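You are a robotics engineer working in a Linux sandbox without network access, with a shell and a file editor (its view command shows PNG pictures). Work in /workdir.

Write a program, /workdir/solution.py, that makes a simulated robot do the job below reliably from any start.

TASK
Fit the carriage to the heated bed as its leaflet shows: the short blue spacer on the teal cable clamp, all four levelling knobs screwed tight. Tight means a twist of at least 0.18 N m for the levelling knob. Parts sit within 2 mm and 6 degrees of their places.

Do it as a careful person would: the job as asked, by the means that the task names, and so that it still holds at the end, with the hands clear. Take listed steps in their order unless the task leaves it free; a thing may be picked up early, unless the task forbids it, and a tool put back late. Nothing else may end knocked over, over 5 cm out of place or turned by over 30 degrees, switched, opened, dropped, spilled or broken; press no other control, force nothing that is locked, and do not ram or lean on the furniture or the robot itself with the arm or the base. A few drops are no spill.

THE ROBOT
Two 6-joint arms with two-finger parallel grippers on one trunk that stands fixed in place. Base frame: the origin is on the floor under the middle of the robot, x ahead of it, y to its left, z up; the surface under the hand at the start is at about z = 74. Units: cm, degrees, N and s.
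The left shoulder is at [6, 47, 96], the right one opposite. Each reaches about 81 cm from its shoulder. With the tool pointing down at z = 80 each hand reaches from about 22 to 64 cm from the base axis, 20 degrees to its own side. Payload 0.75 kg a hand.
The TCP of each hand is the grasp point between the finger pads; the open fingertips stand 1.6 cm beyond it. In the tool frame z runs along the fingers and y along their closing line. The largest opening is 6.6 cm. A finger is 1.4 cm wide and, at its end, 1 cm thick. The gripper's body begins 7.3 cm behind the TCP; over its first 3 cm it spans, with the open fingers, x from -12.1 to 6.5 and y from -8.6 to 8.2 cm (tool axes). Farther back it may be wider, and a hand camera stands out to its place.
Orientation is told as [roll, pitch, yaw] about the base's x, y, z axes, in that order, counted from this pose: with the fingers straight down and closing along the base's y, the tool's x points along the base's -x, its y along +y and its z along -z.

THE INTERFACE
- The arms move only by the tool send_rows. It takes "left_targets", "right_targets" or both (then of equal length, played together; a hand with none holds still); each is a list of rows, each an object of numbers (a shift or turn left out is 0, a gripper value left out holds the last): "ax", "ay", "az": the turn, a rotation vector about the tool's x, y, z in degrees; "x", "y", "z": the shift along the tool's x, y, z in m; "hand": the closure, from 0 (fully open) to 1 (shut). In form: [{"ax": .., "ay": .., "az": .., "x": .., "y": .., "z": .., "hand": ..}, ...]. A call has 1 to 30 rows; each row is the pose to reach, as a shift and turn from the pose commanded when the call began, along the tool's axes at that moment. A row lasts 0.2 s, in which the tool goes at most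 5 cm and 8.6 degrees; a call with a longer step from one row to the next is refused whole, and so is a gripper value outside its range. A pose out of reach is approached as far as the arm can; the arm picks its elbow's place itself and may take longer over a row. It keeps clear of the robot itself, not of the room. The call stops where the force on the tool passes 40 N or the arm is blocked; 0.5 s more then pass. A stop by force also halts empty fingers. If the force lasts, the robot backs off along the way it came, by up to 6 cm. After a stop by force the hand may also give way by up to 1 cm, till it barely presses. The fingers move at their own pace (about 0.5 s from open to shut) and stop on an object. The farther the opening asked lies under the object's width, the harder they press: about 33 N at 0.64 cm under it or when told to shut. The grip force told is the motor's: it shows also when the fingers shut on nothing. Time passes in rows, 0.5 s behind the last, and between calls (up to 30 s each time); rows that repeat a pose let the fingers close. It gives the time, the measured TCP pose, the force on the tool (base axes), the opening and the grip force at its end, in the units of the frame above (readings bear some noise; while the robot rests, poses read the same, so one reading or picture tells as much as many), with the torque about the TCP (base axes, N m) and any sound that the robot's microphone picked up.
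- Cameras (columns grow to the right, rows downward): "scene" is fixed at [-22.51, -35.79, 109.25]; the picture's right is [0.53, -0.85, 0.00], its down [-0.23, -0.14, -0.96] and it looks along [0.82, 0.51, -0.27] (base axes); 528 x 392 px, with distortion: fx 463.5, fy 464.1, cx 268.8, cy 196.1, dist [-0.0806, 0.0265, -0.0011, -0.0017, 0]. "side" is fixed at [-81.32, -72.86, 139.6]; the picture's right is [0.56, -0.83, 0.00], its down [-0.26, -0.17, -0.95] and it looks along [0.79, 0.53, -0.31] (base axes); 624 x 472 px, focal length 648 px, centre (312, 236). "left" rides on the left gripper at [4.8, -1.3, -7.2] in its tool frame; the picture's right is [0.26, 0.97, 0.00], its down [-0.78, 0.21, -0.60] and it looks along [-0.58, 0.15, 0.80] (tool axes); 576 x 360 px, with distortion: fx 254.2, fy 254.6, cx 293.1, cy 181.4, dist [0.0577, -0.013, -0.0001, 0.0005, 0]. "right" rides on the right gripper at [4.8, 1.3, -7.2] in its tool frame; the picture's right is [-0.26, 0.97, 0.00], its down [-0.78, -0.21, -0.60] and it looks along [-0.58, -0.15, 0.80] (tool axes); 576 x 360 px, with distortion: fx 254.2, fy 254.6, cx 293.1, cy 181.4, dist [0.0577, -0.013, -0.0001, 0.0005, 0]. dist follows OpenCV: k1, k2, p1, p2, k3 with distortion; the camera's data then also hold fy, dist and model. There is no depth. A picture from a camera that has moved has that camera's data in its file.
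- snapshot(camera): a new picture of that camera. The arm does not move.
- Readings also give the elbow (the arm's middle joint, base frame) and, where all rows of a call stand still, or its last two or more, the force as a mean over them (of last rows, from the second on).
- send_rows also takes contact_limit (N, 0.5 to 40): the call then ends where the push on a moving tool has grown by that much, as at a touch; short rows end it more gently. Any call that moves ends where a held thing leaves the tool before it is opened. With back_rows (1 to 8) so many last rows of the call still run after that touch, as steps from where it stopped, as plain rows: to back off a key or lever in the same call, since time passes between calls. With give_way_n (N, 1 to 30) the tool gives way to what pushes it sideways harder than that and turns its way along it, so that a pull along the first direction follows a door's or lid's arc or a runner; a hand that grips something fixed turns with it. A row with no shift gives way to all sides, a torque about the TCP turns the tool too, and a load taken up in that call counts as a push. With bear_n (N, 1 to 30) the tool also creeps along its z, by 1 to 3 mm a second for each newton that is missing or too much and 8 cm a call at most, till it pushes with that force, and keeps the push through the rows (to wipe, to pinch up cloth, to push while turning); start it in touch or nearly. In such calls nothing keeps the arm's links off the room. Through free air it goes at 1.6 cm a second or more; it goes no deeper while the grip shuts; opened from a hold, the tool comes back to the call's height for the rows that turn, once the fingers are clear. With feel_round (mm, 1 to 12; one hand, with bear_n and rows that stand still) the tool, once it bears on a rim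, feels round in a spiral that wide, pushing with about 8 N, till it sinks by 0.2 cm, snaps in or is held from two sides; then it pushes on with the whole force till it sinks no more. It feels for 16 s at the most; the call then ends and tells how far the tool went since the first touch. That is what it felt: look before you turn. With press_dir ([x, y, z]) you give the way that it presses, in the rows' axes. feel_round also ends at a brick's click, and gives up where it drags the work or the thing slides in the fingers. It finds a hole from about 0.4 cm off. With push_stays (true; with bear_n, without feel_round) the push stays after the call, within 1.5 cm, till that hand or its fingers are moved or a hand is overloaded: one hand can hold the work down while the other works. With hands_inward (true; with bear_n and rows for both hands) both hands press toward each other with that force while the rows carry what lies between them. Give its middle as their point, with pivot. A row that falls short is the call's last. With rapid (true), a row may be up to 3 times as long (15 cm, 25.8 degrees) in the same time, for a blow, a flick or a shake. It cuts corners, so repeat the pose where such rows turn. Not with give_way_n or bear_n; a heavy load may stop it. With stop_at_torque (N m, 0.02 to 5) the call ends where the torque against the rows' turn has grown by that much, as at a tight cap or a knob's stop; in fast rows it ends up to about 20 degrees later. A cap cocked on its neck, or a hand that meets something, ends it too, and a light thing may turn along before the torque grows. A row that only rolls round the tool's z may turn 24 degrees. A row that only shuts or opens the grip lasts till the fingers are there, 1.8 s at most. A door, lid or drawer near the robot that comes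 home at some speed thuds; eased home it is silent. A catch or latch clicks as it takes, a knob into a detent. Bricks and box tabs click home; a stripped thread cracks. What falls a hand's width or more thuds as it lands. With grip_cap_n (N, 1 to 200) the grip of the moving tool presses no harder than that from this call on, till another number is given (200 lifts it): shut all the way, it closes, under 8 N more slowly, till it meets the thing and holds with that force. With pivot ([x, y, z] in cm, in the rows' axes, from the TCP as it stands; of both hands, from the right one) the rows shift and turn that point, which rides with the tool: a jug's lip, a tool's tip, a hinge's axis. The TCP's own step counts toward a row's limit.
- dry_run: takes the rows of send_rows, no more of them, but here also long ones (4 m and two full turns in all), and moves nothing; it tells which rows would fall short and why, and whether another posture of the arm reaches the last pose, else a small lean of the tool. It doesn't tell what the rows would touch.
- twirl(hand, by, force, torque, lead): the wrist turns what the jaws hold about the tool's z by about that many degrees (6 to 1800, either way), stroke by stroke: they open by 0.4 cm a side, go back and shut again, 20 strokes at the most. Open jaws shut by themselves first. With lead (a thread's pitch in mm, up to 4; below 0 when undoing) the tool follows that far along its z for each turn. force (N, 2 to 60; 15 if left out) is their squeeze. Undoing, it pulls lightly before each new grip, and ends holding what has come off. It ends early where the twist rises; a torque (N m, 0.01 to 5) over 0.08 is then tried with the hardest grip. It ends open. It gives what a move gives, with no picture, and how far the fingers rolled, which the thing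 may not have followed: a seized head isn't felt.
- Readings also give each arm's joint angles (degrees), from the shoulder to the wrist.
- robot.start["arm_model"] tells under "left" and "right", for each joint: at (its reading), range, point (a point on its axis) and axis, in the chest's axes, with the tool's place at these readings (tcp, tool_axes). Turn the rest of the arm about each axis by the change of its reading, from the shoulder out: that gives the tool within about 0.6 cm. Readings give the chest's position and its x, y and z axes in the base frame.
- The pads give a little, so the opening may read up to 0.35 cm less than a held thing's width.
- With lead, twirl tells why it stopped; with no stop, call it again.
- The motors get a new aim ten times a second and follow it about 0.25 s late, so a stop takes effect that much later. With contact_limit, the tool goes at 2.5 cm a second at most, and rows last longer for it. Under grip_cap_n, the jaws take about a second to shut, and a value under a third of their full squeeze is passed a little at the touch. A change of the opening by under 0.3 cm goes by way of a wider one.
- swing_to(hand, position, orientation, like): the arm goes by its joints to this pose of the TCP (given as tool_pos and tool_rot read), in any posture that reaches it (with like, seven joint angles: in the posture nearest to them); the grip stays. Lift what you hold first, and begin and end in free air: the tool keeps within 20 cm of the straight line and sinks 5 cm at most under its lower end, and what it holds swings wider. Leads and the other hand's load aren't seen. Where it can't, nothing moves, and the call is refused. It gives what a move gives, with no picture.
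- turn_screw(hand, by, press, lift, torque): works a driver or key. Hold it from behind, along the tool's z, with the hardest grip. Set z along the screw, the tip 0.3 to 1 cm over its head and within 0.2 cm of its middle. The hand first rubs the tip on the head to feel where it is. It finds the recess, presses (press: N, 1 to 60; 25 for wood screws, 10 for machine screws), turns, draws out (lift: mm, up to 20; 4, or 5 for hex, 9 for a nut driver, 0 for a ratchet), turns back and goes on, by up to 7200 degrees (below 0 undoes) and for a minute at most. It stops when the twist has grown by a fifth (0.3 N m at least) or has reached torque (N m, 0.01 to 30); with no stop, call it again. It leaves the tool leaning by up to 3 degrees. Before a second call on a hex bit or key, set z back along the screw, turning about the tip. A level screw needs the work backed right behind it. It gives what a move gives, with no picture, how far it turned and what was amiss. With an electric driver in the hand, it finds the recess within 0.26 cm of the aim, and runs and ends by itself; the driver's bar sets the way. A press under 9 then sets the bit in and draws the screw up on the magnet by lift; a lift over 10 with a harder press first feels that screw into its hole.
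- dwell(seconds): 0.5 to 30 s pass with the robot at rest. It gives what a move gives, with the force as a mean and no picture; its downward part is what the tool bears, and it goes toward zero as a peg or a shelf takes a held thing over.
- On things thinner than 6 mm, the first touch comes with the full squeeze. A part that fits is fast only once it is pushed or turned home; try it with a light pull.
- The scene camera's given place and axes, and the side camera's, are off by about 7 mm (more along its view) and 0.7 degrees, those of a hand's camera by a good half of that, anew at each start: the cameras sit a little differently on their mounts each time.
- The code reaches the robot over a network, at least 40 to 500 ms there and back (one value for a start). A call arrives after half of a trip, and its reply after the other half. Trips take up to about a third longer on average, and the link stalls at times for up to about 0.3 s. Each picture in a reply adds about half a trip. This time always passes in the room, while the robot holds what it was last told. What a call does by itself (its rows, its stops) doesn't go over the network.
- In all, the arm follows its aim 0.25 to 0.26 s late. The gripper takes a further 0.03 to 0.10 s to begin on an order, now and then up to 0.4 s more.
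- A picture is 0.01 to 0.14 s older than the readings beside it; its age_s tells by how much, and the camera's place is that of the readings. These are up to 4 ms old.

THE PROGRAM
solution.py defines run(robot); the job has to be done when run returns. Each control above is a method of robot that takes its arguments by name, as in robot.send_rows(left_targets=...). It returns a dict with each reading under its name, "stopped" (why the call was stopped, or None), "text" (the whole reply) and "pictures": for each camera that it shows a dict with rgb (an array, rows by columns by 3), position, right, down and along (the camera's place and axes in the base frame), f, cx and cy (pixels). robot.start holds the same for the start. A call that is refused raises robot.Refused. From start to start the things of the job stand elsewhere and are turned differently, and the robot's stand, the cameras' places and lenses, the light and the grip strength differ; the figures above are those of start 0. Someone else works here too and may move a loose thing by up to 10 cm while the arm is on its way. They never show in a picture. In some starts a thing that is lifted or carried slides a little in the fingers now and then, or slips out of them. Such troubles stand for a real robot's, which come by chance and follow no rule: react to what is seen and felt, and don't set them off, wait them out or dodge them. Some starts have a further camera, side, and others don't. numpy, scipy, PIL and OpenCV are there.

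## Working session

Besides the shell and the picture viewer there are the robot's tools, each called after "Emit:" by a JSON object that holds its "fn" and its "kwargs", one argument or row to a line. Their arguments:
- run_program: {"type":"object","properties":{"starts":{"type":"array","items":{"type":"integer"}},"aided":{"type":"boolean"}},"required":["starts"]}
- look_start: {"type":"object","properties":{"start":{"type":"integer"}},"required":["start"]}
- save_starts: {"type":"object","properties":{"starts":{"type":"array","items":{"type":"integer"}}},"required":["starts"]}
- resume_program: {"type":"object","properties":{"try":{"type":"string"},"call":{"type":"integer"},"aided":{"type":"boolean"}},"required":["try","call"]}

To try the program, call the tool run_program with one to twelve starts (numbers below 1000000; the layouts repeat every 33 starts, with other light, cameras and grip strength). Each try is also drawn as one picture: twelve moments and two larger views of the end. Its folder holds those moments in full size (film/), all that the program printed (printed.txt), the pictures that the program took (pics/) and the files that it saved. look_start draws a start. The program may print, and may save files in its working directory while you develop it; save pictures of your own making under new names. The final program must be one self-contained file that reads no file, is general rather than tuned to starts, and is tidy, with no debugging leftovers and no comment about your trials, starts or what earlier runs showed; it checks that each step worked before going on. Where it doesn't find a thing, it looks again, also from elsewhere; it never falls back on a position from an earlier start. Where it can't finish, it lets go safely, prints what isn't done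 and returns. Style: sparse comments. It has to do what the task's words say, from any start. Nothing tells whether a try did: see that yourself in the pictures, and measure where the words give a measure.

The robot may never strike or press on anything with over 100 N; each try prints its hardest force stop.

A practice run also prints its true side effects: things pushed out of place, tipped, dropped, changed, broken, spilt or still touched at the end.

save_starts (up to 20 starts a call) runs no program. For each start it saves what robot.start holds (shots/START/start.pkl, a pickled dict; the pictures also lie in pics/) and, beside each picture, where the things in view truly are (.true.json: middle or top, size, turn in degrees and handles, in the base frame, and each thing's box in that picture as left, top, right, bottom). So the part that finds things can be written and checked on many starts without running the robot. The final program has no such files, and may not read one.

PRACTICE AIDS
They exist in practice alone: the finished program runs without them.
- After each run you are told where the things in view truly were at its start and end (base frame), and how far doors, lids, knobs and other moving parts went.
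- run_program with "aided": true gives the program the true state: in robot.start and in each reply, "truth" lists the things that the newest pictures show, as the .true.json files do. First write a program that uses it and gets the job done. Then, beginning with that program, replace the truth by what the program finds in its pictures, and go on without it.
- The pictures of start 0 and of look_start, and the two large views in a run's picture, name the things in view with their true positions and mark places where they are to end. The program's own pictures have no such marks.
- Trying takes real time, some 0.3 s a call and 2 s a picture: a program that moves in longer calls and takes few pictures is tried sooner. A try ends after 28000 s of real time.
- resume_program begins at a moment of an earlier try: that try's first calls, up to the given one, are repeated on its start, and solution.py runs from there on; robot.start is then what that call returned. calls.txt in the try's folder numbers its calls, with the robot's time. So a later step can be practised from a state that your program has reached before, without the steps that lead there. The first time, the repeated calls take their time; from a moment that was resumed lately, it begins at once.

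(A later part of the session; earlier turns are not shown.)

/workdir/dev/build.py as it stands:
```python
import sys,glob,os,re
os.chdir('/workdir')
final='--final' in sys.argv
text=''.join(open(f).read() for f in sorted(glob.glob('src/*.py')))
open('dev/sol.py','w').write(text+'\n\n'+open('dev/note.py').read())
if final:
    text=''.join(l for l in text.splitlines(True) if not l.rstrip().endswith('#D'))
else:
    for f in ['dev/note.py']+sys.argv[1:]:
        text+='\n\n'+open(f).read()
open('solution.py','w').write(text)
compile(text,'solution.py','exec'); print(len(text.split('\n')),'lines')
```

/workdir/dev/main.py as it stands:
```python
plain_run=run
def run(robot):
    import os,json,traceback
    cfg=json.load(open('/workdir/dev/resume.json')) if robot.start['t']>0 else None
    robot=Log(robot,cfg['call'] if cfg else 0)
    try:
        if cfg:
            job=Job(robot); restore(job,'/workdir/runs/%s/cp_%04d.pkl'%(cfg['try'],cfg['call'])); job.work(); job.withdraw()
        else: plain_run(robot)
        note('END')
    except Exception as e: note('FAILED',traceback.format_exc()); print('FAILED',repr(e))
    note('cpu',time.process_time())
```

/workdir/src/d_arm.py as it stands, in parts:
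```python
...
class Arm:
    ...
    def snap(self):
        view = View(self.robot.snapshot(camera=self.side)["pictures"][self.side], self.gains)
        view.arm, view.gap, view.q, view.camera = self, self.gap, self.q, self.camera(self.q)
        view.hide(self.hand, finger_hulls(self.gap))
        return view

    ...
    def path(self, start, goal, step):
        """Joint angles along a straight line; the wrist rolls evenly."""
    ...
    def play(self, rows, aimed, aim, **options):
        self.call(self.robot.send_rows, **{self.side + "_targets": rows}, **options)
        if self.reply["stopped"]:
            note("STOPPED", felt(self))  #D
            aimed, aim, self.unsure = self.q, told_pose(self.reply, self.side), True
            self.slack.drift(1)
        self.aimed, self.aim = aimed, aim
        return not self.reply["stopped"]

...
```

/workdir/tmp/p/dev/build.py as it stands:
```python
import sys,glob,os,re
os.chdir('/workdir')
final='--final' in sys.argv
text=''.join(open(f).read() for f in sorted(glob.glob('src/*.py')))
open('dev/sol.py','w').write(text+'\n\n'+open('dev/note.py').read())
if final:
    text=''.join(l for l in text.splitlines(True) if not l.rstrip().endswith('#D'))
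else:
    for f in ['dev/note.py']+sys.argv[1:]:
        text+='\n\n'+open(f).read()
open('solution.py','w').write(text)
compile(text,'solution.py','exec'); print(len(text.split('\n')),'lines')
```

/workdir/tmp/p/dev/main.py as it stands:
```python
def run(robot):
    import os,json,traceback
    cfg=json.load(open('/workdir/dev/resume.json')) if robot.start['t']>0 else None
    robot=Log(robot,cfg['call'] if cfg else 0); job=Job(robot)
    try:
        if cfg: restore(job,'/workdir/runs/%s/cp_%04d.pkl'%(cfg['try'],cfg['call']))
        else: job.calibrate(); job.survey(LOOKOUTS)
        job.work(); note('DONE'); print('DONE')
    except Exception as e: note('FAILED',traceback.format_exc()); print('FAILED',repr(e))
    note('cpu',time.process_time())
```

Emit:
{"fn": "run_program", "kwargs": {
  "starts": [1025,1027,1029,1031,1034,1037,1040,1043,1046,1049,1052,1055]
}}

```text
start 1025: the program ran to its end; ended at 1772 s after 829 calls; force stops 0; side effects: none; picture: runs/034_start1025/film.png
truly, at the start (base frame, cm): tall spacer middle [36.5, 12.9, 74.9], turned 86.0 degrees; tall spacer middle [68.4, 27.8, 75.7], turned -97.0 degrees; tall spacer middle [58.3, 28.7, 75.7], turned 100.0 degrees; short spacer middle [64.5, -8.6, 75.4], turned -47.0 degrees; bed carriage middle [53.5, -25.4, 76.8], turned 14.0 degrees; levelling knob middle [47.7, 13.2, 75.5], turned -108.0 degrees; levelling knob middle [38.8, 20.5, 75.5], turned -86.0 degrees; levelling knob middle [46.5, 32.2, 75.5], turned 146.0 degrees; levelling knob middle [64.4, 32.4, 75.5], turned 178.0 degrees; heated bed middle [51.9, 0.5, 76.5], turned -90.0 degrees; heated bed kit board middle [54.0, 0.5, 74.9], turned -90.0 degrees
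truly, at the end (base frame, cm): tall spacer middle [45.6, 7.7, 76.2], turned 174.0 degrees; tall spacer middle [57.3, -7.0, 76.2], turned 174.0 degrees; tall spacer middle [45.2, -6.7, 76.2], turned 4.0 degrees; short spacer middle [57.6, 7.4, 76.5], turned 67.0 degrees; bed carriage middle [51.4, 0.3, 78.2], turned 89.0 degrees; levelling knob middle [45.2, -6.7, 78.2], turned 141.0 degrees; levelling knob middle [57.2, -7.1, 78.2], turned 80.0 degrees; levelling knob middle [45.6, 7.7, 78.2], turned -63.0 degrees; levelling knob middle [57.6, 7.3, 78.2], turned 65.0 degrees
The carriage is fitted and all four knobs are tight.

start 1027: the program ran to its end; ended at 1593 s after 708 calls; force stops 0; side effects: none; picture: runs/034_start1027/film.png
truly, at the start (base frame, cm): tall spacer middle [59.4, 10.8, 75.7], turned -153.0 degrees; tall spacer middle [60.3, 36.4, 75.7], turned -41.0 degrees; tall spacer middle [31.0, 13.9, 74.8], turned -90.0 degrees; short spacer middle [38.4, 38.9, 75.4], turned -71.0 degrees; bed carriage middle [44.0, -18.2, 76.9], turned -17.0 degrees; levelling knob middle [32.4, 35.3, 75.3], turned 114.0 degrees; levelling knob middle [32.2, 26.9, 75.2], turned 100.0 degrees; levelling knob middle [53.9, 28.4, 75.5], turned -108.0 degrees; levelling knob middle [44.3, 22.1, 75.5], turned -71.0 degrees; heated bed middle [46.9, 5.5, 76.5], turned -90.0 degrees; heated bed kit board middle [49.0, 5.5, 74.9], turned -90.0 degrees
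truly, at the end (base frame, cm): tall spacer middle [40.4, -1.7, 76.2], turned 102.0 degrees; tall spacer middle [52.4, -1.9, 76.2], turned 3.0 degrees; short spacer middle [52.8, 12.5, 76.5], turned -165.0 degrees; bed carriage middle [46.6, 5.3, 78.2], turned -92.0 degrees; levelling knob middle [52.4, -2.0, 78.2], turned -135.0 degrees; levelling knob middle [52.7, 12.4, 78.2], turned 78.0 degrees; levelling knob middle [40.4, -1.7, 78.2], turned -28.0 degrees; levelling knob middle [40.8, 12.7, 78.2], turned 81.0 degrees; heated bed middle [47.0, 5.4, 76.5], turned -91.0 degrees; heated bed kit board middle [49.2, 5.4, 74.9], turned -90.0 degrees
The carriage is fitted and all four knobs are tight.

start 1029: the program ran to its end; ended at 1487 s after 695 calls; force stops 0; side effects: none; picture: runs/034_start1029/film.png
truly, at the start (base frame, cm): tall spacer middle [41.1, 23.7, 75.7], turned 60.0 degrees; tall spacer middle [36.6, 27.4, 75.7], turned 8.0 degrees; tall spacer middle [29.2, 7.6, 75.7], turned -162.0 degrees; short spacer middle [39.2, 35.7, 75.4], turned 83.0 degrees; bed carriage middle [50.8, -22.7, 76.6], turned 6.0 degrees; levelling knob middle [56.4, 5.2, 75.5], turned 70.0 degrees; levelling knob middle [58.6, 18.2, 75.5], turned -150.0 degrees; levelling knob middle [43.0, 30.7, 75.5], turned -23.0 degrees; levelling knob middle [60.8, 26.6, 75.2], turned -5.0 degrees; heated bed middle [41.9, 5.5, 76.5], turned -90.0 degrees; heated bed kit board middle [44.0, 5.5, 74.9], turned -90.0 degrees
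truly, at the end (base frame, cm): tall spacer middle [35.3, -1.6, 76.2], turned -151.0 degrees; tall spacer middle [47.3, -2.0, 76.2], turned 22.0 degrees; tall spacer middle [35.7, 12.8, 76.2], turned 6.0 degrees; bed carriage middle [41.5, 5.4, 78.2], turned -92.0 degrees; levelling knob middle [47.3, -2.0, 78.2], turned 103.0 degrees; levelling knob middle [35.3, -1.6, 78.2], turned 109.0 degrees; levelling knob middle [47.7, 12.4, 78.2], turned 83.0 degrees; levelling knob middle [35.7, 12.8, 78.2], turned -103.0 degrees; heated bed middle [41.9, 5.4, 76.5], turned -92.0 degrees; heated bed kit board middle [44.2, 5.4, 74.9], turned -90.0 degrees
The carriage is fitted and all four knobs are tight.

start 1031: the program ran to its end; ended at 1394 s after 673 calls; force stops 0; side effects: none; picture: runs/034_start1031/film.png
truly, at the start (base frame, cm): tall spacer middle [53.5, 14.8, 75.7], turned 131.0 degrees; tall spacer middle [26.1, 19.5, 74.9], turned 45.0 degrees; tall spacer middle [56.8, 31.2, 75.7], turned 39.0 degrees; short spacer middle [46.1, 20.9, 75.4], turned 13.0 degrees; bed carriage middle [38.6, -26.1, 76.7], turned -158.0 degrees; levelling knob middle [34.8, 20.2, 75.5], turned -151.0 degrees; levelling knob middle [50.3, 30.9, 75.5], turned -73.0 degrees; levelling knob middle [70.1, 23.7, 74.8], turned -10.0 degrees; levelling knob middle [41.9, 13.4, 75.5], turned -178.0 degrees; heated bed middle [41.9, 0.5, 76.5], turned -90.0 degrees; heated bed kit board middle [44.0, 0.5, 74.9], turned -90.0 degrees; heated bed leaflet middle [73.2, -1.7, 87.3], turned -93.0 degrees
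truly, at the end (base frame, cm): tall spacer middle [36.2, -6.8, 76.2], turned 132.0 degrees; tall spacer middle [36.1, 7.6, 76.2], turned 139.0 degrees; tall spacer middle [48.2, -6.7, 76.2], turned 45.0 degrees; short spacer middle [48.1, 7.7, 76.5], turned -66.0 degrees; bed carriage middle [42.2, 0.4, 78.2], turned 90.0 degrees; levelling knob middle [48.1, 7.7, 78.2], turned -52.0 degrees; levelling knob middle [36.2, -6.8, 78.2], turned 30.0 degrees; levelling knob middle [48.2, -6.7, 78.2], turned 55.0 degrees; levelling knob middle [36.1, 7.6, 78.2], turned -41.0 degrees; heated bed middle [42.5, 0.4, 76.5], turned -90.0 degrees; heated bed kit board middle [44.2, 0.5, 74.9], turned -90.0 degrees
Trying again: the tall spacer is no longer there.
The carriage is fitted and all four knobs are tight.

start 1034: the program ran to its end; ended at 1635 s after 741 calls; force stops 0; side effects: none; picture: runs/034_start1034/film.png
truly, at the start (base frame, cm): tall spacer middle [62.5, -9.9, 75.7], turned -24.0 degrees; tall spacer middle [39.7, 32.2, 75.7], turned -64.0 degrees; tall spacer middle [31.3, -2.8, 74.9], turned -107.0 degrees; short spacer middle [46.2, 19.2, 75.4], turned -84.0 degrees; bed carriage middle [57.5, -25.9, 76.7], turned 18.0 degrees; levelling knob middle [41.8, 27.0, 75.5], turned -81.0 degrees; levelling knob middle [53.3, 14.9, 75.5], turned 164.0 degrees; levelling knob middle [54.0, 30.0, 75.5], turned 77.0 degrees; levelling knob middle [60.9, 24.0, 75.5], turned 94.0 degrees; heated bed middle [46.9, 0.5, 76.5], turned -90.0 degrees; heated bed kit board middle [49.0, 0.5, 74.9], turned -90.0 degrees
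truly, at the end (base frame, cm): tall spacer middle [52.8, -6.1, 76.2], turned -62.0 degrees; tall spacer middle [40.8, -6.5, 76.2], turned 147.0 degrees; tall spacer middle [40.3, 7.9, 76.2], turned -26.0 degrees; bed carriage middle [46.6, 0.9, 78.2], turned 92.0 degrees; levelling knob middle [40.4, 7.9, 78.2], turned 72.0 degrees; levelling knob middle [40.8, -6.5, 78.2], turned -65.0 degrees; levelling knob middle [52.8, -6.1, 78.2], turned 65.0 degrees; levelling knob middle [52.3, 8.3, 78.2], turned -14.0 degrees; heated bed middle [47.0, 0.9, 76.5], turned -88.0 degrees; heated bed kit board middle [49.2, 0.5, 74.9], turned -90.0 degrees
The carriage is fitted and all four knobs are tight.

start 1037: the program ran to its end; ended at 1677 s after 669 calls; force stops 0; side effects: none; picture: runs/034_start1037/film.png
truly, at the start (base frame, cm): tall spacer middle [47.7, 35.5, 75.7], turned -57.0 degrees; tall spacer middle [36.6, 17.0, 75.7], turned -56.0 degrees; tall spacer middle [53.6, 37.0, 75.7], turned 172.0 degrees; short spacer middle [52.1, 17.4, 75.4], turned 12.0 degrees; bed carriage middle [46.8, -15.1, 76.9], turned 89.0 degrees; levelling knob middle [58.6, 24.0, 75.5], turned 12.0 degrees; levelling knob middle [38.1, 33.0, 75.5], turned 113.0 degrees; levelling knob middle [63.8, 34.9, 75.5], turned 91.0 degrees; levelling knob middle [32.3, 26.3, 75.3], turned -54.0 degrees; heated bed middle [46.9, 5.5, 76.5], turned -90.0 degrees; heated bed kit board middle [49.0, 5.5, 74.9], turned -90.0 degrees
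truly, at the end (base frame, cm): tall spacer middle [40.2, -1.5, 76.2], turned 161.0 degrees; tall spacer middle [40.7, 12.9, 76.2], turned 126.0 degrees; tall spacer middle [52.2, -1.9, 76.2], turned 105.0 degrees; short spacer middle [52.6, 12.5, 76.5], turned 90.0 degrees; bed carriage middle [46.4, 5.5, 78.2], turned 88.0 degrees; levelling knob middle [40.2, -1.5, 78.2], turned 133.0 degrees; levelling knob middle [52.6, 12.5, 78.2], turned -150.0 degrees; levelling knob middle [52.2, -1.9, 78.2], turned 10.0 degrees; levelling knob middle [40.6, 12.9, 78.2], turned -17.0 degrees; heated bed middle [46.8, 5.5, 76.5], turned -92.0 degrees; heated bed kit board middle [49.2, 5.4, 74.9], turned -90.0 degrees
The carriage is fitted and all four knobs are tight.

start 1040: the program ran to its end; ended at 1478 s after 682 calls; force stops 0; side effects: none; picture: runs/034_start1040/film.png
truly, at the start (base frame, cm): tall spacer middle [29.7, 11.3, 75.7], turned -51.0 degrees; tall spacer middle [45.9, 21.1, 75.7], turned -49.0 degrees; tall spacer middle [59.4, -8.8, 75.7], turned 173.0 degrees; short spacer middle [58.0, 4.9, 75.4], turned 36.0 degrees; bed carriage middle [48.7, -22.2, 76.9], turned -132.0 degrees; levelling knob middle [27.1, -2.5, 74.9], turned 50.0 degrees; levelling knob middle [56.5, 29.5, 75.5], turned 89.0 degrees; levelling knob middle [38.0, 13.7, 75.5], turned -22.0 degrees; levelling knob middle [48.3, 29.7, 75.5], turned 104.0 degrees; heated bed middle [41.9, 0.5, 76.5], turned -90.0 degrees; heated bed kit board middle [44.0, 0.5, 74.9], turned -90.0 degrees
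truly, at the end (base frame, cm): tall spacer middle [36.1, 7.2, 76.2], turned 140.0 degrees; tall spacer middle [36.3, -7.1, 76.2], turned 175.0 degrees; tall spacer middle [48.3, -6.9, 76.2], turned 124.0 degrees; short spacer middle [48.0, 7.5, 76.5], turned 111.0 degrees; bed carriage middle [42.2, 0.1, 78.2], turned 91.0 degrees; levelling knob middle [36.3, -7.2, 78.2], turned -26.0 degrees; levelling knob middle [48.3, -6.9, 78.2], turned 98.0 degrees; levelling knob middle [36.0, 7.2, 78.2], turned 121.0 degrees; levelling knob middle [48.0, 7.5, 78.2], turned -155.0 degrees; heated bed middle [42.6, 0.2, 76.5], turned -89.0 degrees; heated bed kit board middle [44.1, 0.5, 74.9], turned -90.0 degrees
The carriage is fitted and all four knobs are tight.

start 1043: the program ran to its end; ended at 1525 s after 691 calls; force stops 0; side effects: none; picture: runs/034_start1043/film.png
truly, at the start (base frame, cm): tall spacer middle [62.0, 14.8, 74.9], turned -59.0 degrees; tall spacer middle [50.5, 19.9, 75.7], turned -54.0 degrees; tall spacer middle [45.5, 26.2, 75.7], turned 30.0 degrees; short spacer middle [51.5, 28.3, 75.4], turned -18.0 degrees; bed carriage middle [38.2, -22.3, 76.9], turned -132.0 degrees; levelling knob middle [56.0, 1.9, 75.5], turned 172.0 degrees; levelling knob middle [30.4, 29.4, 75.5], turned 109.0 degrees; levelling knob middle [60.8, 8.5, 75.2], turned 107.0 degrees; levelling knob middle [60.6, 24.9, 75.3], turned -74.0 degrees; heated bed middle [41.9, 0.5, 76.5], turned -90.0 degrees; heated bed kit board middle [44.0, 0.5, 74.9], turned -90.0 degrees
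truly, at the end (base frame, cm): tall spacer middle [48.7, -6.7, 76.2], turned -108.0 degrees; tall spacer middle [36.2, 7.3, 76.2], turned 141.0 degrees; tall spacer middle [36.7, -7.1, 76.2], turned -117.0 degrees; short spacer middle [48.1, 7.7, 76.5], turned -93.0 degrees; bed carriage middle [42.4, 0.2, 78.2], turned 92.0 degrees; levelling knob middle [36.7, -7.1, 78.2], turned 43.0 degrees; levelling knob middle [36.2, 7.3, 78.2], turned -117.0 degrees; levelling knob middle [48.7, -6.7, 78.2], turned -154.0 degrees; levelling knob middle [48.2, 7.7, 78.2], turned -77.0 degrees; heated bed middle [42.8, 0.3, 76.5], turned -88.0 degrees; heated bed kit board middle [44.2, 0.5, 74.9], turned -90.0 degrees
The carriage is fitted and all four knobs are tight.

start 1046: the program ran to its end; ended at 1699 s after 672 calls; force stops 0; side effects: none; picture: runs/034_start1046/film.png
truly, at the start (base frame, cm): tall spacer middle [53.4, 28.8, 75.7], turned -23.0 degrees; tall spacer middle [53.4, 32.4, 75.7], turned 133.0 degrees; tall spacer middle [48.1, 26.9, 75.7], turned 176.0 degrees; short spacer middle [30.2, 12.2, 75.4], turned -38.0 degrees; bed carriage middle [39.5, -30.4, 76.3], turned -61.0 degrees; levelling knob middle [56.1, 21.5, 75.5], turned 28.0 degrees; levelling knob middle [31.6, 19.1, 75.5], turned -69.0 degrees; levelling knob middle [59.3, 9.5, 75.5], turned -12.0 degrees; levelling knob middle [48.3, 32.6, 75.5], turned -173.0 degrees; heated bed middle [41.9, 0.5, 76.5], turned -90.0 degrees; heated bed kit board middle [44.0, 0.5, 74.9], turned -90.0 degrees; heated bed leaflet middle [73.4, -0.2, 87.3], turned -91.0 degrees
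truly, at the end (base frame, cm): tall spacer middle [36.3, -7.0, 76.2], turned -151.0 degrees; tall spacer middle [48.3, -7.0, 76.2], turned 60.0 degrees; tall spacer middle [36.2, 7.4, 76.2], turned 16.0 degrees; short spacer middle [48.2, 7.4, 76.5], turned -99.0 degrees; bed carriage middle [42.2, 0.2, 78.2], turned 90.0 degrees; levelling knob middle [48.3, 7.4, 78.2], turned 116.0 degrees; levelling knob middle [36.3, 7.4, 78.2], turned 71.0 degrees; levelling knob middle [48.4, -7.0, 78.2], turned 117.0 degrees; levelling knob middle [36.4, -7.0, 78.2], turned -122.0 degrees; heated bed middle [42.7, 0.2, 76.5], turned -90.0 degrees; heated bed kit board middle [44.2, 0.5, 74.9], turned -90.0 degrees
The carriage is fitted and all four knobs are tight.

start 1049: the program ran to its end; ended at 1504 s after 683 calls; force stops 0; side effects: none; picture: runs/034_start1049/film.png
truly, at the start (base frame, cm): tall spacer middle [57.9, 25.4, 75.7], turned -131.0 degrees; tall spacer middle [57.4, 29.4, 75.7], turned 176.0 degrees; tall spacer middle [43.5, 16.8, 75.7], turned 68.0 degrees; short spacer middle [51.1, 26.2, 75.4], turned 95.0 degrees; bed carriage middle [48.5, -23.4, 76.9], turned 178.0 degrees; levelling knob middle [45.7, 32.7, 75.5], turned 29.0 degrees; levelling knob middle [31.7, 18.9, 75.5], turned -107.0 degrees; levelling knob middle [34.5, 29.8, 75.5], turned 156.0 degrees; levelling knob middle [56.7, 4.7, 75.5], turned -54.0 degrees; heated bed middle [41.9, 0.5, 76.5], turned -90.0 degrees; heated bed kit board middle [44.0, 0.5, 74.9], turned -90.0 degrees
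truly, at the end (base frame, cm): tall spacer middle [36.4, -7.5, 76.2], turned 165.0 degrees; tall spacer middle [48.4, -7.6, 76.2], turned 114.0 degrees; tall spacer middle [36.6, 6.9, 76.2], turned -101.0 degrees; bed carriage middle [42.5, -0.4, 78.2], turned 89.0 degrees; levelling knob middle [36.5, -7.5, 78.2], turned 126.0 degrees; levelling knob middle [36.6, 6.9, 78.2], turned 28.0 degrees; levelling knob middle [48.6, 6.8, 78.2], turned -94.0 degrees; levelling knob middle [48.5, -7.6, 78.2], turned -87.0 degrees; heated bed middle [42.9, -0.4, 76.5], turned -91.0 degrees; heated bed kit board middle [44.2, 0.5, 74.9], turned -90.0 degrees
Trying again: the levelling knob is no longer there.
The carriage is fitted and all four knobs are tight.

start 1052: the program ran to its end; ended at 1616 s after 678 calls; force stops 0; side effects: none; picture: runs/034_start1052/film.png
truly, at the start (base frame, cm): tall spacer middle [45.0, 25.2, 75.7], turned 77.0 degrees; tall spacer middle [26.1, 17.6, 74.9], turned -24.0 degrees; tall spacer middle [61.8, 24.7, 74.9], turned 77.0 degrees; short spacer middle [38.8, 23.3, 75.4], turned 27.0 degrees; bed carriage middle [41.0, -25.7, 76.8], turned -80.0 degrees; levelling knob middle [55.2, 32.5, 75.5], turned -148.0 degrees; levelling knob middle [35.9, 28.3, 75.5], turned -100.0 degrees; levelling knob middle [47.0, 16.0, 75.5], turned 70.0 degrees; levelling knob middle [59.7, 15.7, 75.5], turned -26.0 degrees; heated bed middle [41.9, 0.5, 76.5], turned -90.0 degrees; heated bed kit board middle [44.0, 0.5, 74.9], turned -90.0 degrees
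truly, at the end (base frame, cm): tall spacer middle [35.2, -8.4, 76.2], turned 151.0 degrees; tall spacer middle [35.2, 6.1, 76.2], turned 47.0 degrees; tall spacer middle [47.1, -8.3, 76.2], turned 19.0 degrees; short spacer middle [47.2, 6.0, 76.5], turned -53.0 degrees; bed carriage middle [41.2, -1.1, 78.2], turned 90.0 degrees; levelling knob middle [35.1, -8.3, 78.2], turned -60.0 degrees; levelling knob middle [47.2, 6.0, 78.2], turned 11.0 degrees; levelling knob middle [35.2, 6.1, 78.2], turned 6.0 degrees; levelling knob middle [47.1, -8.4, 78.2], turned -62.0 degrees; heated bed middle [41.5, -1.2, 76.5], turned -90.0 degrees; heated bed kit board middle [44.2, 0.4, 74.9], turned -90.0 degrees
The carriage is fitted and all four knobs are tight.

start 1055: the program ran to its end; ended at 1723 s after 685 calls; force stops 0; side effects: none; picture: runs/034_start1055/film.png
truly, at the start (base frame, cm): tall spacer middle [56.9, 4.9, 75.7], turned -170.0 degrees; tall spacer middle [35.4, 27.7, 75.7], turned 177.0 degrees; tall spacer middle [42.7, 32.5, 75.7], turned -120.0 degrees; short spacer middle [51.3, 30.0, 75.4], turned -166.0 degrees; bed carriage middle [53.7, -24.6, 76.6], turned -95.0 degrees; levelling knob middle [31.0, -15.3, 75.5], turned -12.0 degrees; levelling knob middle [54.4, 18.3, 75.5], turned -114.0 degrees; levelling knob middle [57.2, -1.2, 75.5], turned -105.0 degrees; levelling knob middle [31.7, 22.1, 75.5], turned 159.0 degrees; heated bed middle [41.9, 0.5, 76.5], turned -90.0 degrees; heated bed kit board middle [44.0, 0.5, 74.9], turned -90.0 degrees
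truly, at the end (base frame, cm): tall spacer middle [47.1, -9.1, 76.2], turned -176.0 degrees; tall spacer middle [34.9, 5.1, 76.2], turned -1.0 degrees; tall spacer middle [35.1, -9.3, 76.2], turned 102.0 degrees; short spacer middle [46.9, 5.3, 76.5], turned 115.0 degrees; bed carriage middle [41.0, -2.0, 78.2], turned -89.0 degrees; levelling knob middle [35.1, -9.3, 78.2], turned -179.0 degrees; levelling knob middle [46.8, 5.3, 78.2], turned -12.0 degrees; levelling knob middle [47.1, -9.1, 78.2], turned 90.0 degrees; levelling knob middle [34.8, 5.1, 78.2], turned -45.0 degrees; heated bed middle [41.4, -2.0, 76.5], turned -89.0 degrees; heated bed kit board middle [44.4, 0.5, 74.9], turned -90.0 degrees
Trying again: the carriage didn't go on.
The carriage is fitted and all four knobs are tight.
```

```bash
cd /workdir; python3 - <<'EOF'
from PIL import Image, ImageDraw
import glob,os,numpy as np,cv2
def score(f):
    a=cv2.cvtColor(cv2.imread(f),cv2.COLOR_BGR2HSV).astype(int); h,s,v=a[...,0]*2,a[...,1],a[...,2]
    blue=((h>195)&(h<228)&(s>130)&(v>50)); teal=((h>160)&(h<190)&(s>90)&(v>50))
    near=cv2.dilate(np.uint8(teal),np.ones((15,15)))>0
    orange=((h>12)&(h<27)&(s>150)&(v>70)); n,_,st,_=cv2.connectedComponentsWithStats(np.uint8(orange))
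    return min((blue&near).sum(),60)/20+min((st[1:,4]>25).sum(),3)*((blue&near).sum()>15)+(blue&near).sum()/2000
W=Image.new('RGB',(1152,720))
for i,s in enumerate((1027,1029,1034,1049)):
    fs=[f for f in sorted(glob.glob(f'runs/034_start{s}/pics/*.png')) if int(os.path.basename(f)[:3])>170]
    f=max(fs,key=score); im=Image.open(f).convert('RGB'); ImageDraw.Draw(im).text((5,5),f'{s} {os.path.basename(f)}',fill='yellow'); W.paste(im,((i%2)*576,(i//2)*360))
W.save('tmp/m.png')
fs=[f for f in sorted(glob.glob('runs/034_start1055/pics/*.png')) if 165<int(os.path.basename(f)[:3])<290]
print([os.path.basename(f)[:5] for f in fs])
W=Image.new('RGB',(6*288,6*180))
for i,f in enumerate(fs[:36]):
    im=Image.open(f).convert('RGB').resize((288,180)); ImageDraw.Draw(im).text((3,3),os.path.basename(f)[:5],fill='yellow'); W.paste(im,((i%6)*288,(i//6)*180))
W.save('tmp/o.png')
EOF
```

```text
['166_l', '170_l', '172_l', '174_l', '179_l', '182_r', '185_r', '189_r', '193_r', '197_r', '199_r', '201_r', '203_r', '206_r', '210_r', '212_r', '215_r', '219_r', '221_r', '223_r', '236_r', '238_r', '241_r', '244_r', '249_r', '252_r', '254_r', '256_r', '260_r', '265_r', '268_r', '271_r', '276_r', '280_r', '282_r', '284_r', '286_r']
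```

View /workdir/tmp/m.png

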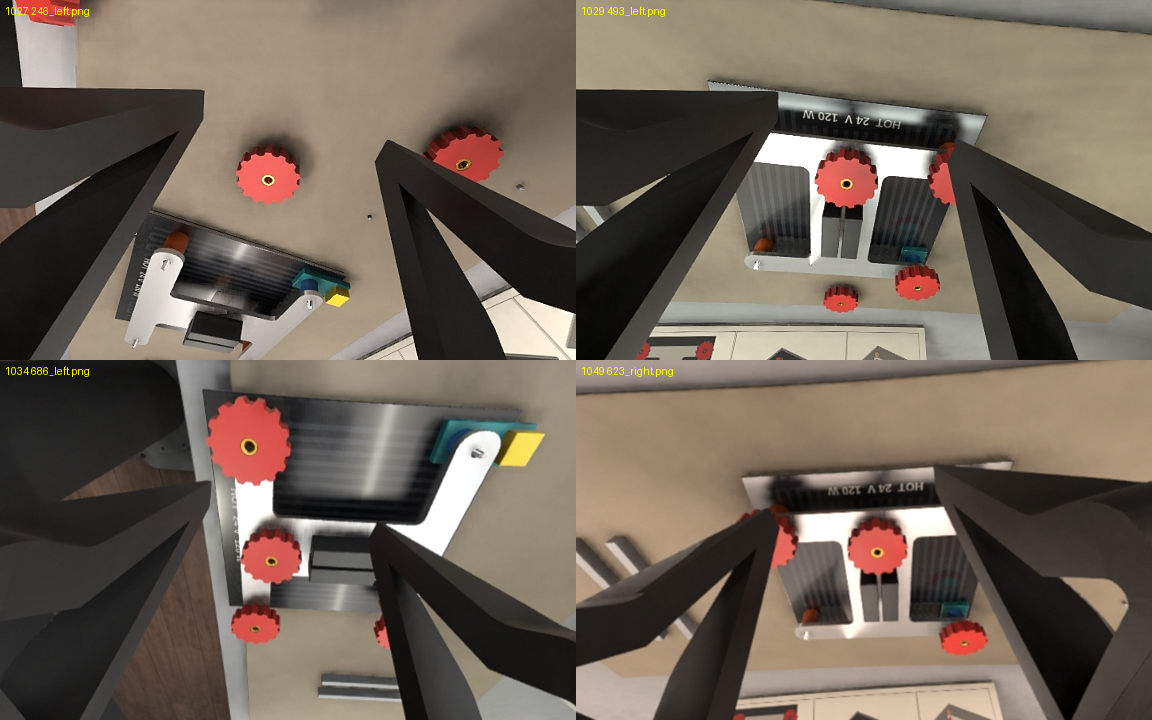

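View /workdir/tmp/o.png

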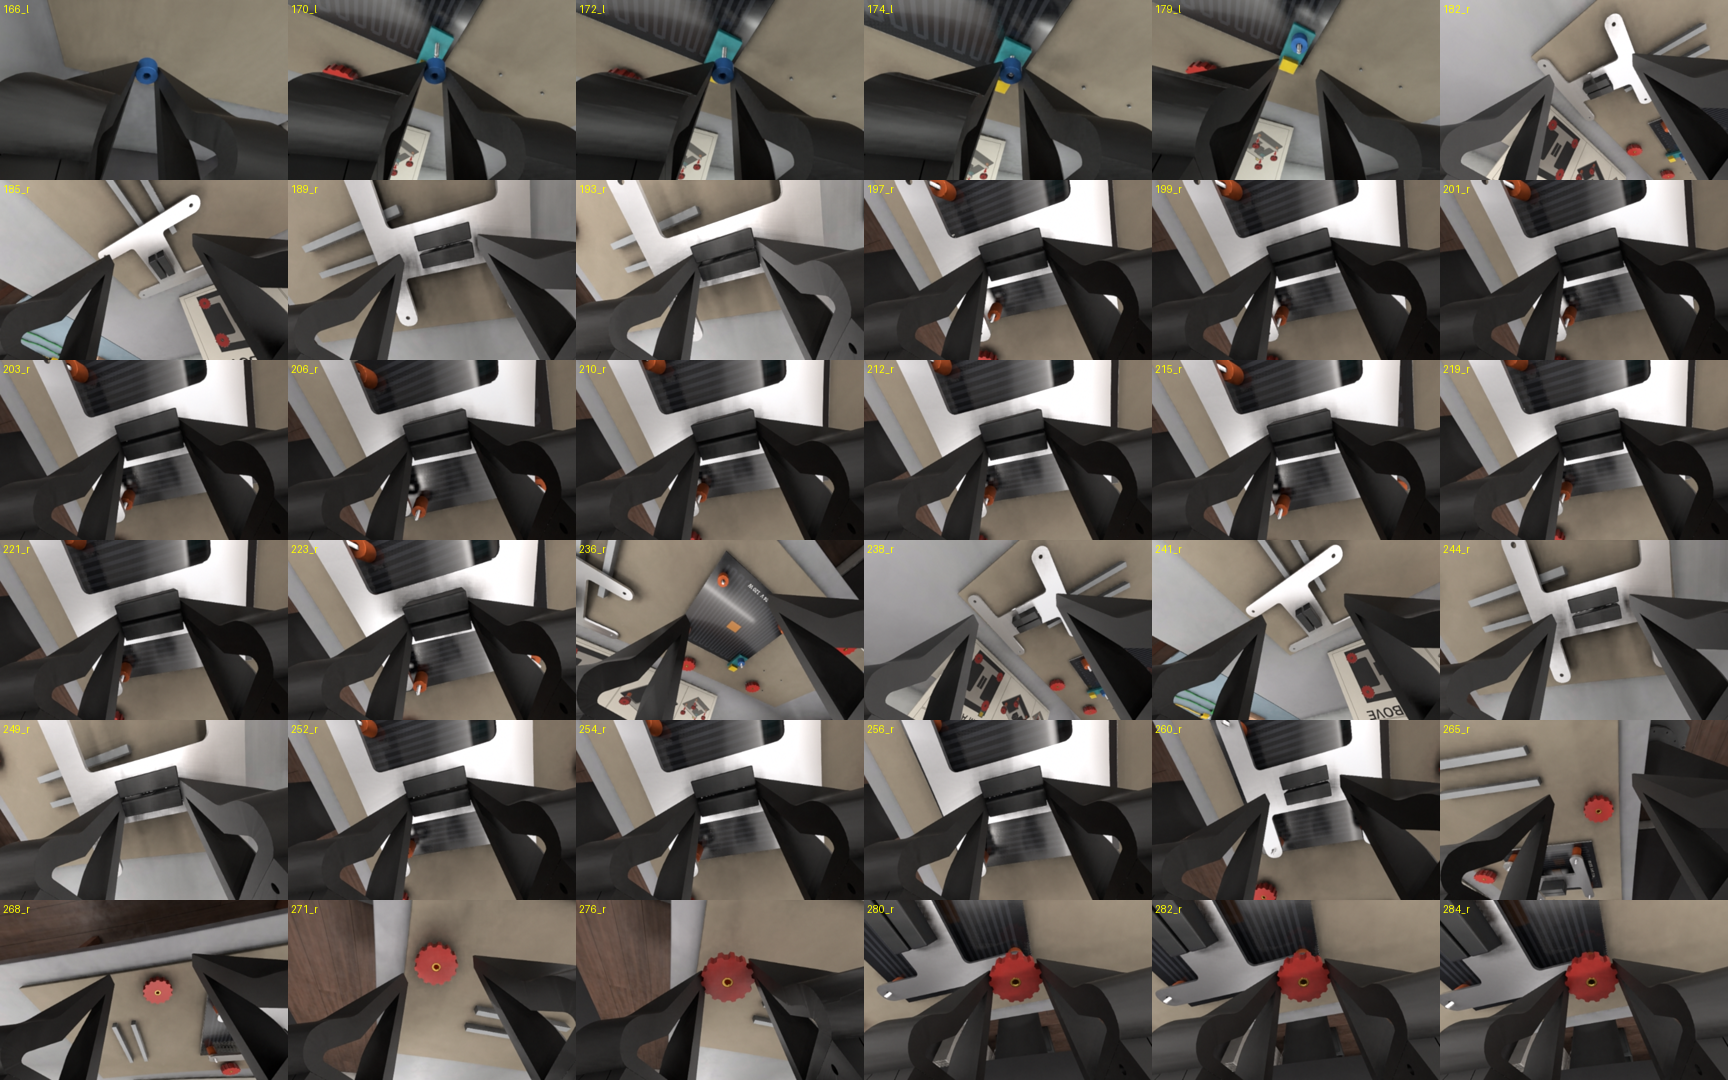

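```bash
cd /workdir; python3 dev/build.py dev/main.py
```

```text
2083 lines
```

Emit:
{"fn": "run_program", "kwargs": {
  "starts": [1055],
  "aided": true
}}

```text
start 1055: the program ran to its end; ended at 1599 s after 647 calls; force stops 0; side effects: none; picture: runs/035_start1055/film.png
truly, at the start (base frame, cm): tall spacer middle [56.9, 4.9, 75.7], turned -170.0 degrees; tall spacer middle [35.4, 27.7, 75.7], turned 177.0 degrees; tall spacer middle [42.7, 32.5, 75.7], turned -120.0 degrees; short spacer middle [51.3, 30.0, 75.4], turned -166.0 degrees; bed carriage middle [53.7, -24.6, 76.6], turned -95.0 degrees; levelling knob middle [31.0, -15.3, 75.5], turned -12.0 degrees; levelling knob middle [54.4, 18.3, 75.5], turned -114.0 degrees; levelling knob middle [57.2, -1.2, 75.5], turned -105.0 degrees; levelling knob middle [31.7, 22.1, 75.5], turned 159.0 degrees; heated bed middle [41.9, 0.5, 76.5], turned -90.0 degrees; heated bed kit board middle [44.0, 0.5, 74.9], turned -90.0 degrees
truly, at the end (base frame, cm): tall spacer middle [48.3, -6.9, 76.2], turned -151.0 degrees; tall spacer middle [36.3, 7.4, 76.2], turned 6.0 degrees; tall spacer middle [36.3, -7.0, 76.2], turned 100.0 degrees; short spacer middle [48.3, 7.4, 76.5], turned 104.0 degrees; bed carriage middle [42.2, 0.2, 78.2], turned -90.0 degrees; levelling knob middle [36.3, -7.0, 78.2], turned 176.0 degrees; levelling knob middle [48.3, 7.5, 78.2], turned 1.0 degrees; levelling knob middle [48.3, -6.9, 78.2], turned -28.0 degrees; levelling knob middle [36.3, 7.4, 78.2], turned -63.0 degrees; heated bed middle [42.7, 0.3, 76.5], turned -90.0 degrees; heated bed kit board middle [44.2, 0.5, 74.9], turned -90.0 degrees
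Trying again: the tall spacer is no longer there.
The carriage is fitted and all four knobs are tight.
```

```bash
cd /workdir; awk '/CHECKPOINT carriage/{p=1} /CHECKPOINT levelling/{p=0} p' runs/035_start1055/notes.txt | cut -c1-290; cp tmp/final_034.py solution.py
```

```text
 164  383 CHECKPOINT carriage
 170  399 inspect carriage <[ 54.41 -24.44  77.15] z[0.1  0.01 0.99] y-4> [0.82] TRUE [53.7, -24.6, 76.6] y-95 t6
 170  399 plan carriage 3.14 right <[0.39 0.   1.17] z[ 0.34  0.   -0.94] y90>
 173  408 hover carriage [ 0.05  0.09 -0.01] 177 0.98 lean -20.00 right
 174  413 at [-0.13 -0.05  0.12] F[2.8, 0.6, 3.3] T[-0.08, 0.21, 0.09] gap6.20 
 177  417 picked <[0.52 0.   1.05] z[ 0.34 -0.   -0.94] y90> <[ 0.55 -0.01  1.08] z[ 0.34  0.   -0.94] y90> 124 1.00 F[-0.2, 0.8, -7.2] T[0.08, -0.22, -0.11] gap4.36 
 177  417 destination 2.15 <[0.  0.  3.1] z[0. 0. 1.] y0> 0
 182  429    offset [-0.01 -0.11  0.23] 0.13 [0.19 0.25 0.27 0.21] held [0.55 0.   1.08] -19.92 123 0.99 bed 84 0.97 F [1.9 1.4 2. ] TRUE [41.4, 0.4, 79.4] y-90 t0 TRUE [41.9, 0.5, 76.5] y-90 t0
 184  434    offset [-0.06 -0.06  0.38] 0.09 [0.38 0.36 0.38 0.4 ] held [0.55 0.   1.08] -19.93 123 0.99 bed 85 0.93 F [1.7 2.6 1.6] TRUE [41.4, 0.4, 79.6] y-90 t0 TRUE [41.9, 0.5, 76.5] y-90 t0
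 186  437    offset [-0.03 -0.06 -0.96] 0.07 [-0.95 -0.96 -0.97 -0.96] held [0.55 0.   1.08] -20.00 123 0.99 bed 94 0.94 F [0.6 0.7 4.7] TRUE [41.4, 0.5, 78.2] y-90 t0 TRUE [41.9, 0.5, 76.5] y-90 t0
 190  443 confirm True carriage [ 0.   -0.02  0.04] 0.36 170 0.89 TRUE [41.5, 0.5, 78.2] y-90 t0 TRUE [41.9, 0.5, 76.5] y-90 t0
```

```bash
cd /workdir; python3 - <<'EOF'
from PIL import Image, ImageDraw
d='runs/034_start1055/pics/'
W=Image.new('RGB',(3*576,3*360))
for i,n in enumerate((189,193,201,203,212,221,244,249,254)):
    im=Image.open(d+'%03d_right.png'%n).convert('RGB'); ImageDraw.Draw(im).text((3,3),str(n),fill='yellow'); W.paste(im,((i%3)*576,(i//3)*360))
W.save('tmp/o.png')
EOF
cat runs/034_start1055/pics/201_right.json; awk '$1>=172 && $1<=215' runs/034_start1055/calls.txt | tr '\n' ';' | sed 's/send_rows/r/g; s/snapshot/P/g'
```

```text
{"position": [43.17, 1.43, 88.99], "right": [0.9435, -0.303, -0.1343], "down": [-0.2478, -0.9139, 0.3214], "along": [-0.2202, -0.27, -0.9374], "f": 254.2, "cx": 293.1, "cy": 181.4, "fy": 254.6, "dist": [0.0577, -0.013, -0.0001, 0.0005, 0], "model": "radial", "age_s": 0.048}172 414.1 s r;173 414.5 s P;174 417.9 s r;175 418.4 s P;176 430.5 s r;177 430.9 s P;178 433.1 s r;179 434.2 s swing_to;180 437.8 s r;181 438.2 s P;182 441.7 s r;183 442.1 s P;184 451.9 s r;185 452.4 s P;186 454.4 s r;187 455.6 s swing_to;188 457.5 s r;189 461.8 s r;190 466.3 s r;191 467.6 s r;192 469.5 s r;193 471.4 s r;194 476.5 s r;195 480.2 s r;196 480.7 s P;197 484.6 s r;198 485.0 s P;199 490.2 s r;200 492.4 s r;201 492.8 s P;202 497.9 s r;203 501.4 s r;204 501.8 s P;205 506.6 s r;206 508.6 s r;207 510.8 s r;208 511.2 s P;209 515.5 s r;210 519.0 s r;211 519.4 s P;212 523.3 s r;213 523.7 s P;214 527.1 s r;215 527.5 s P;
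```

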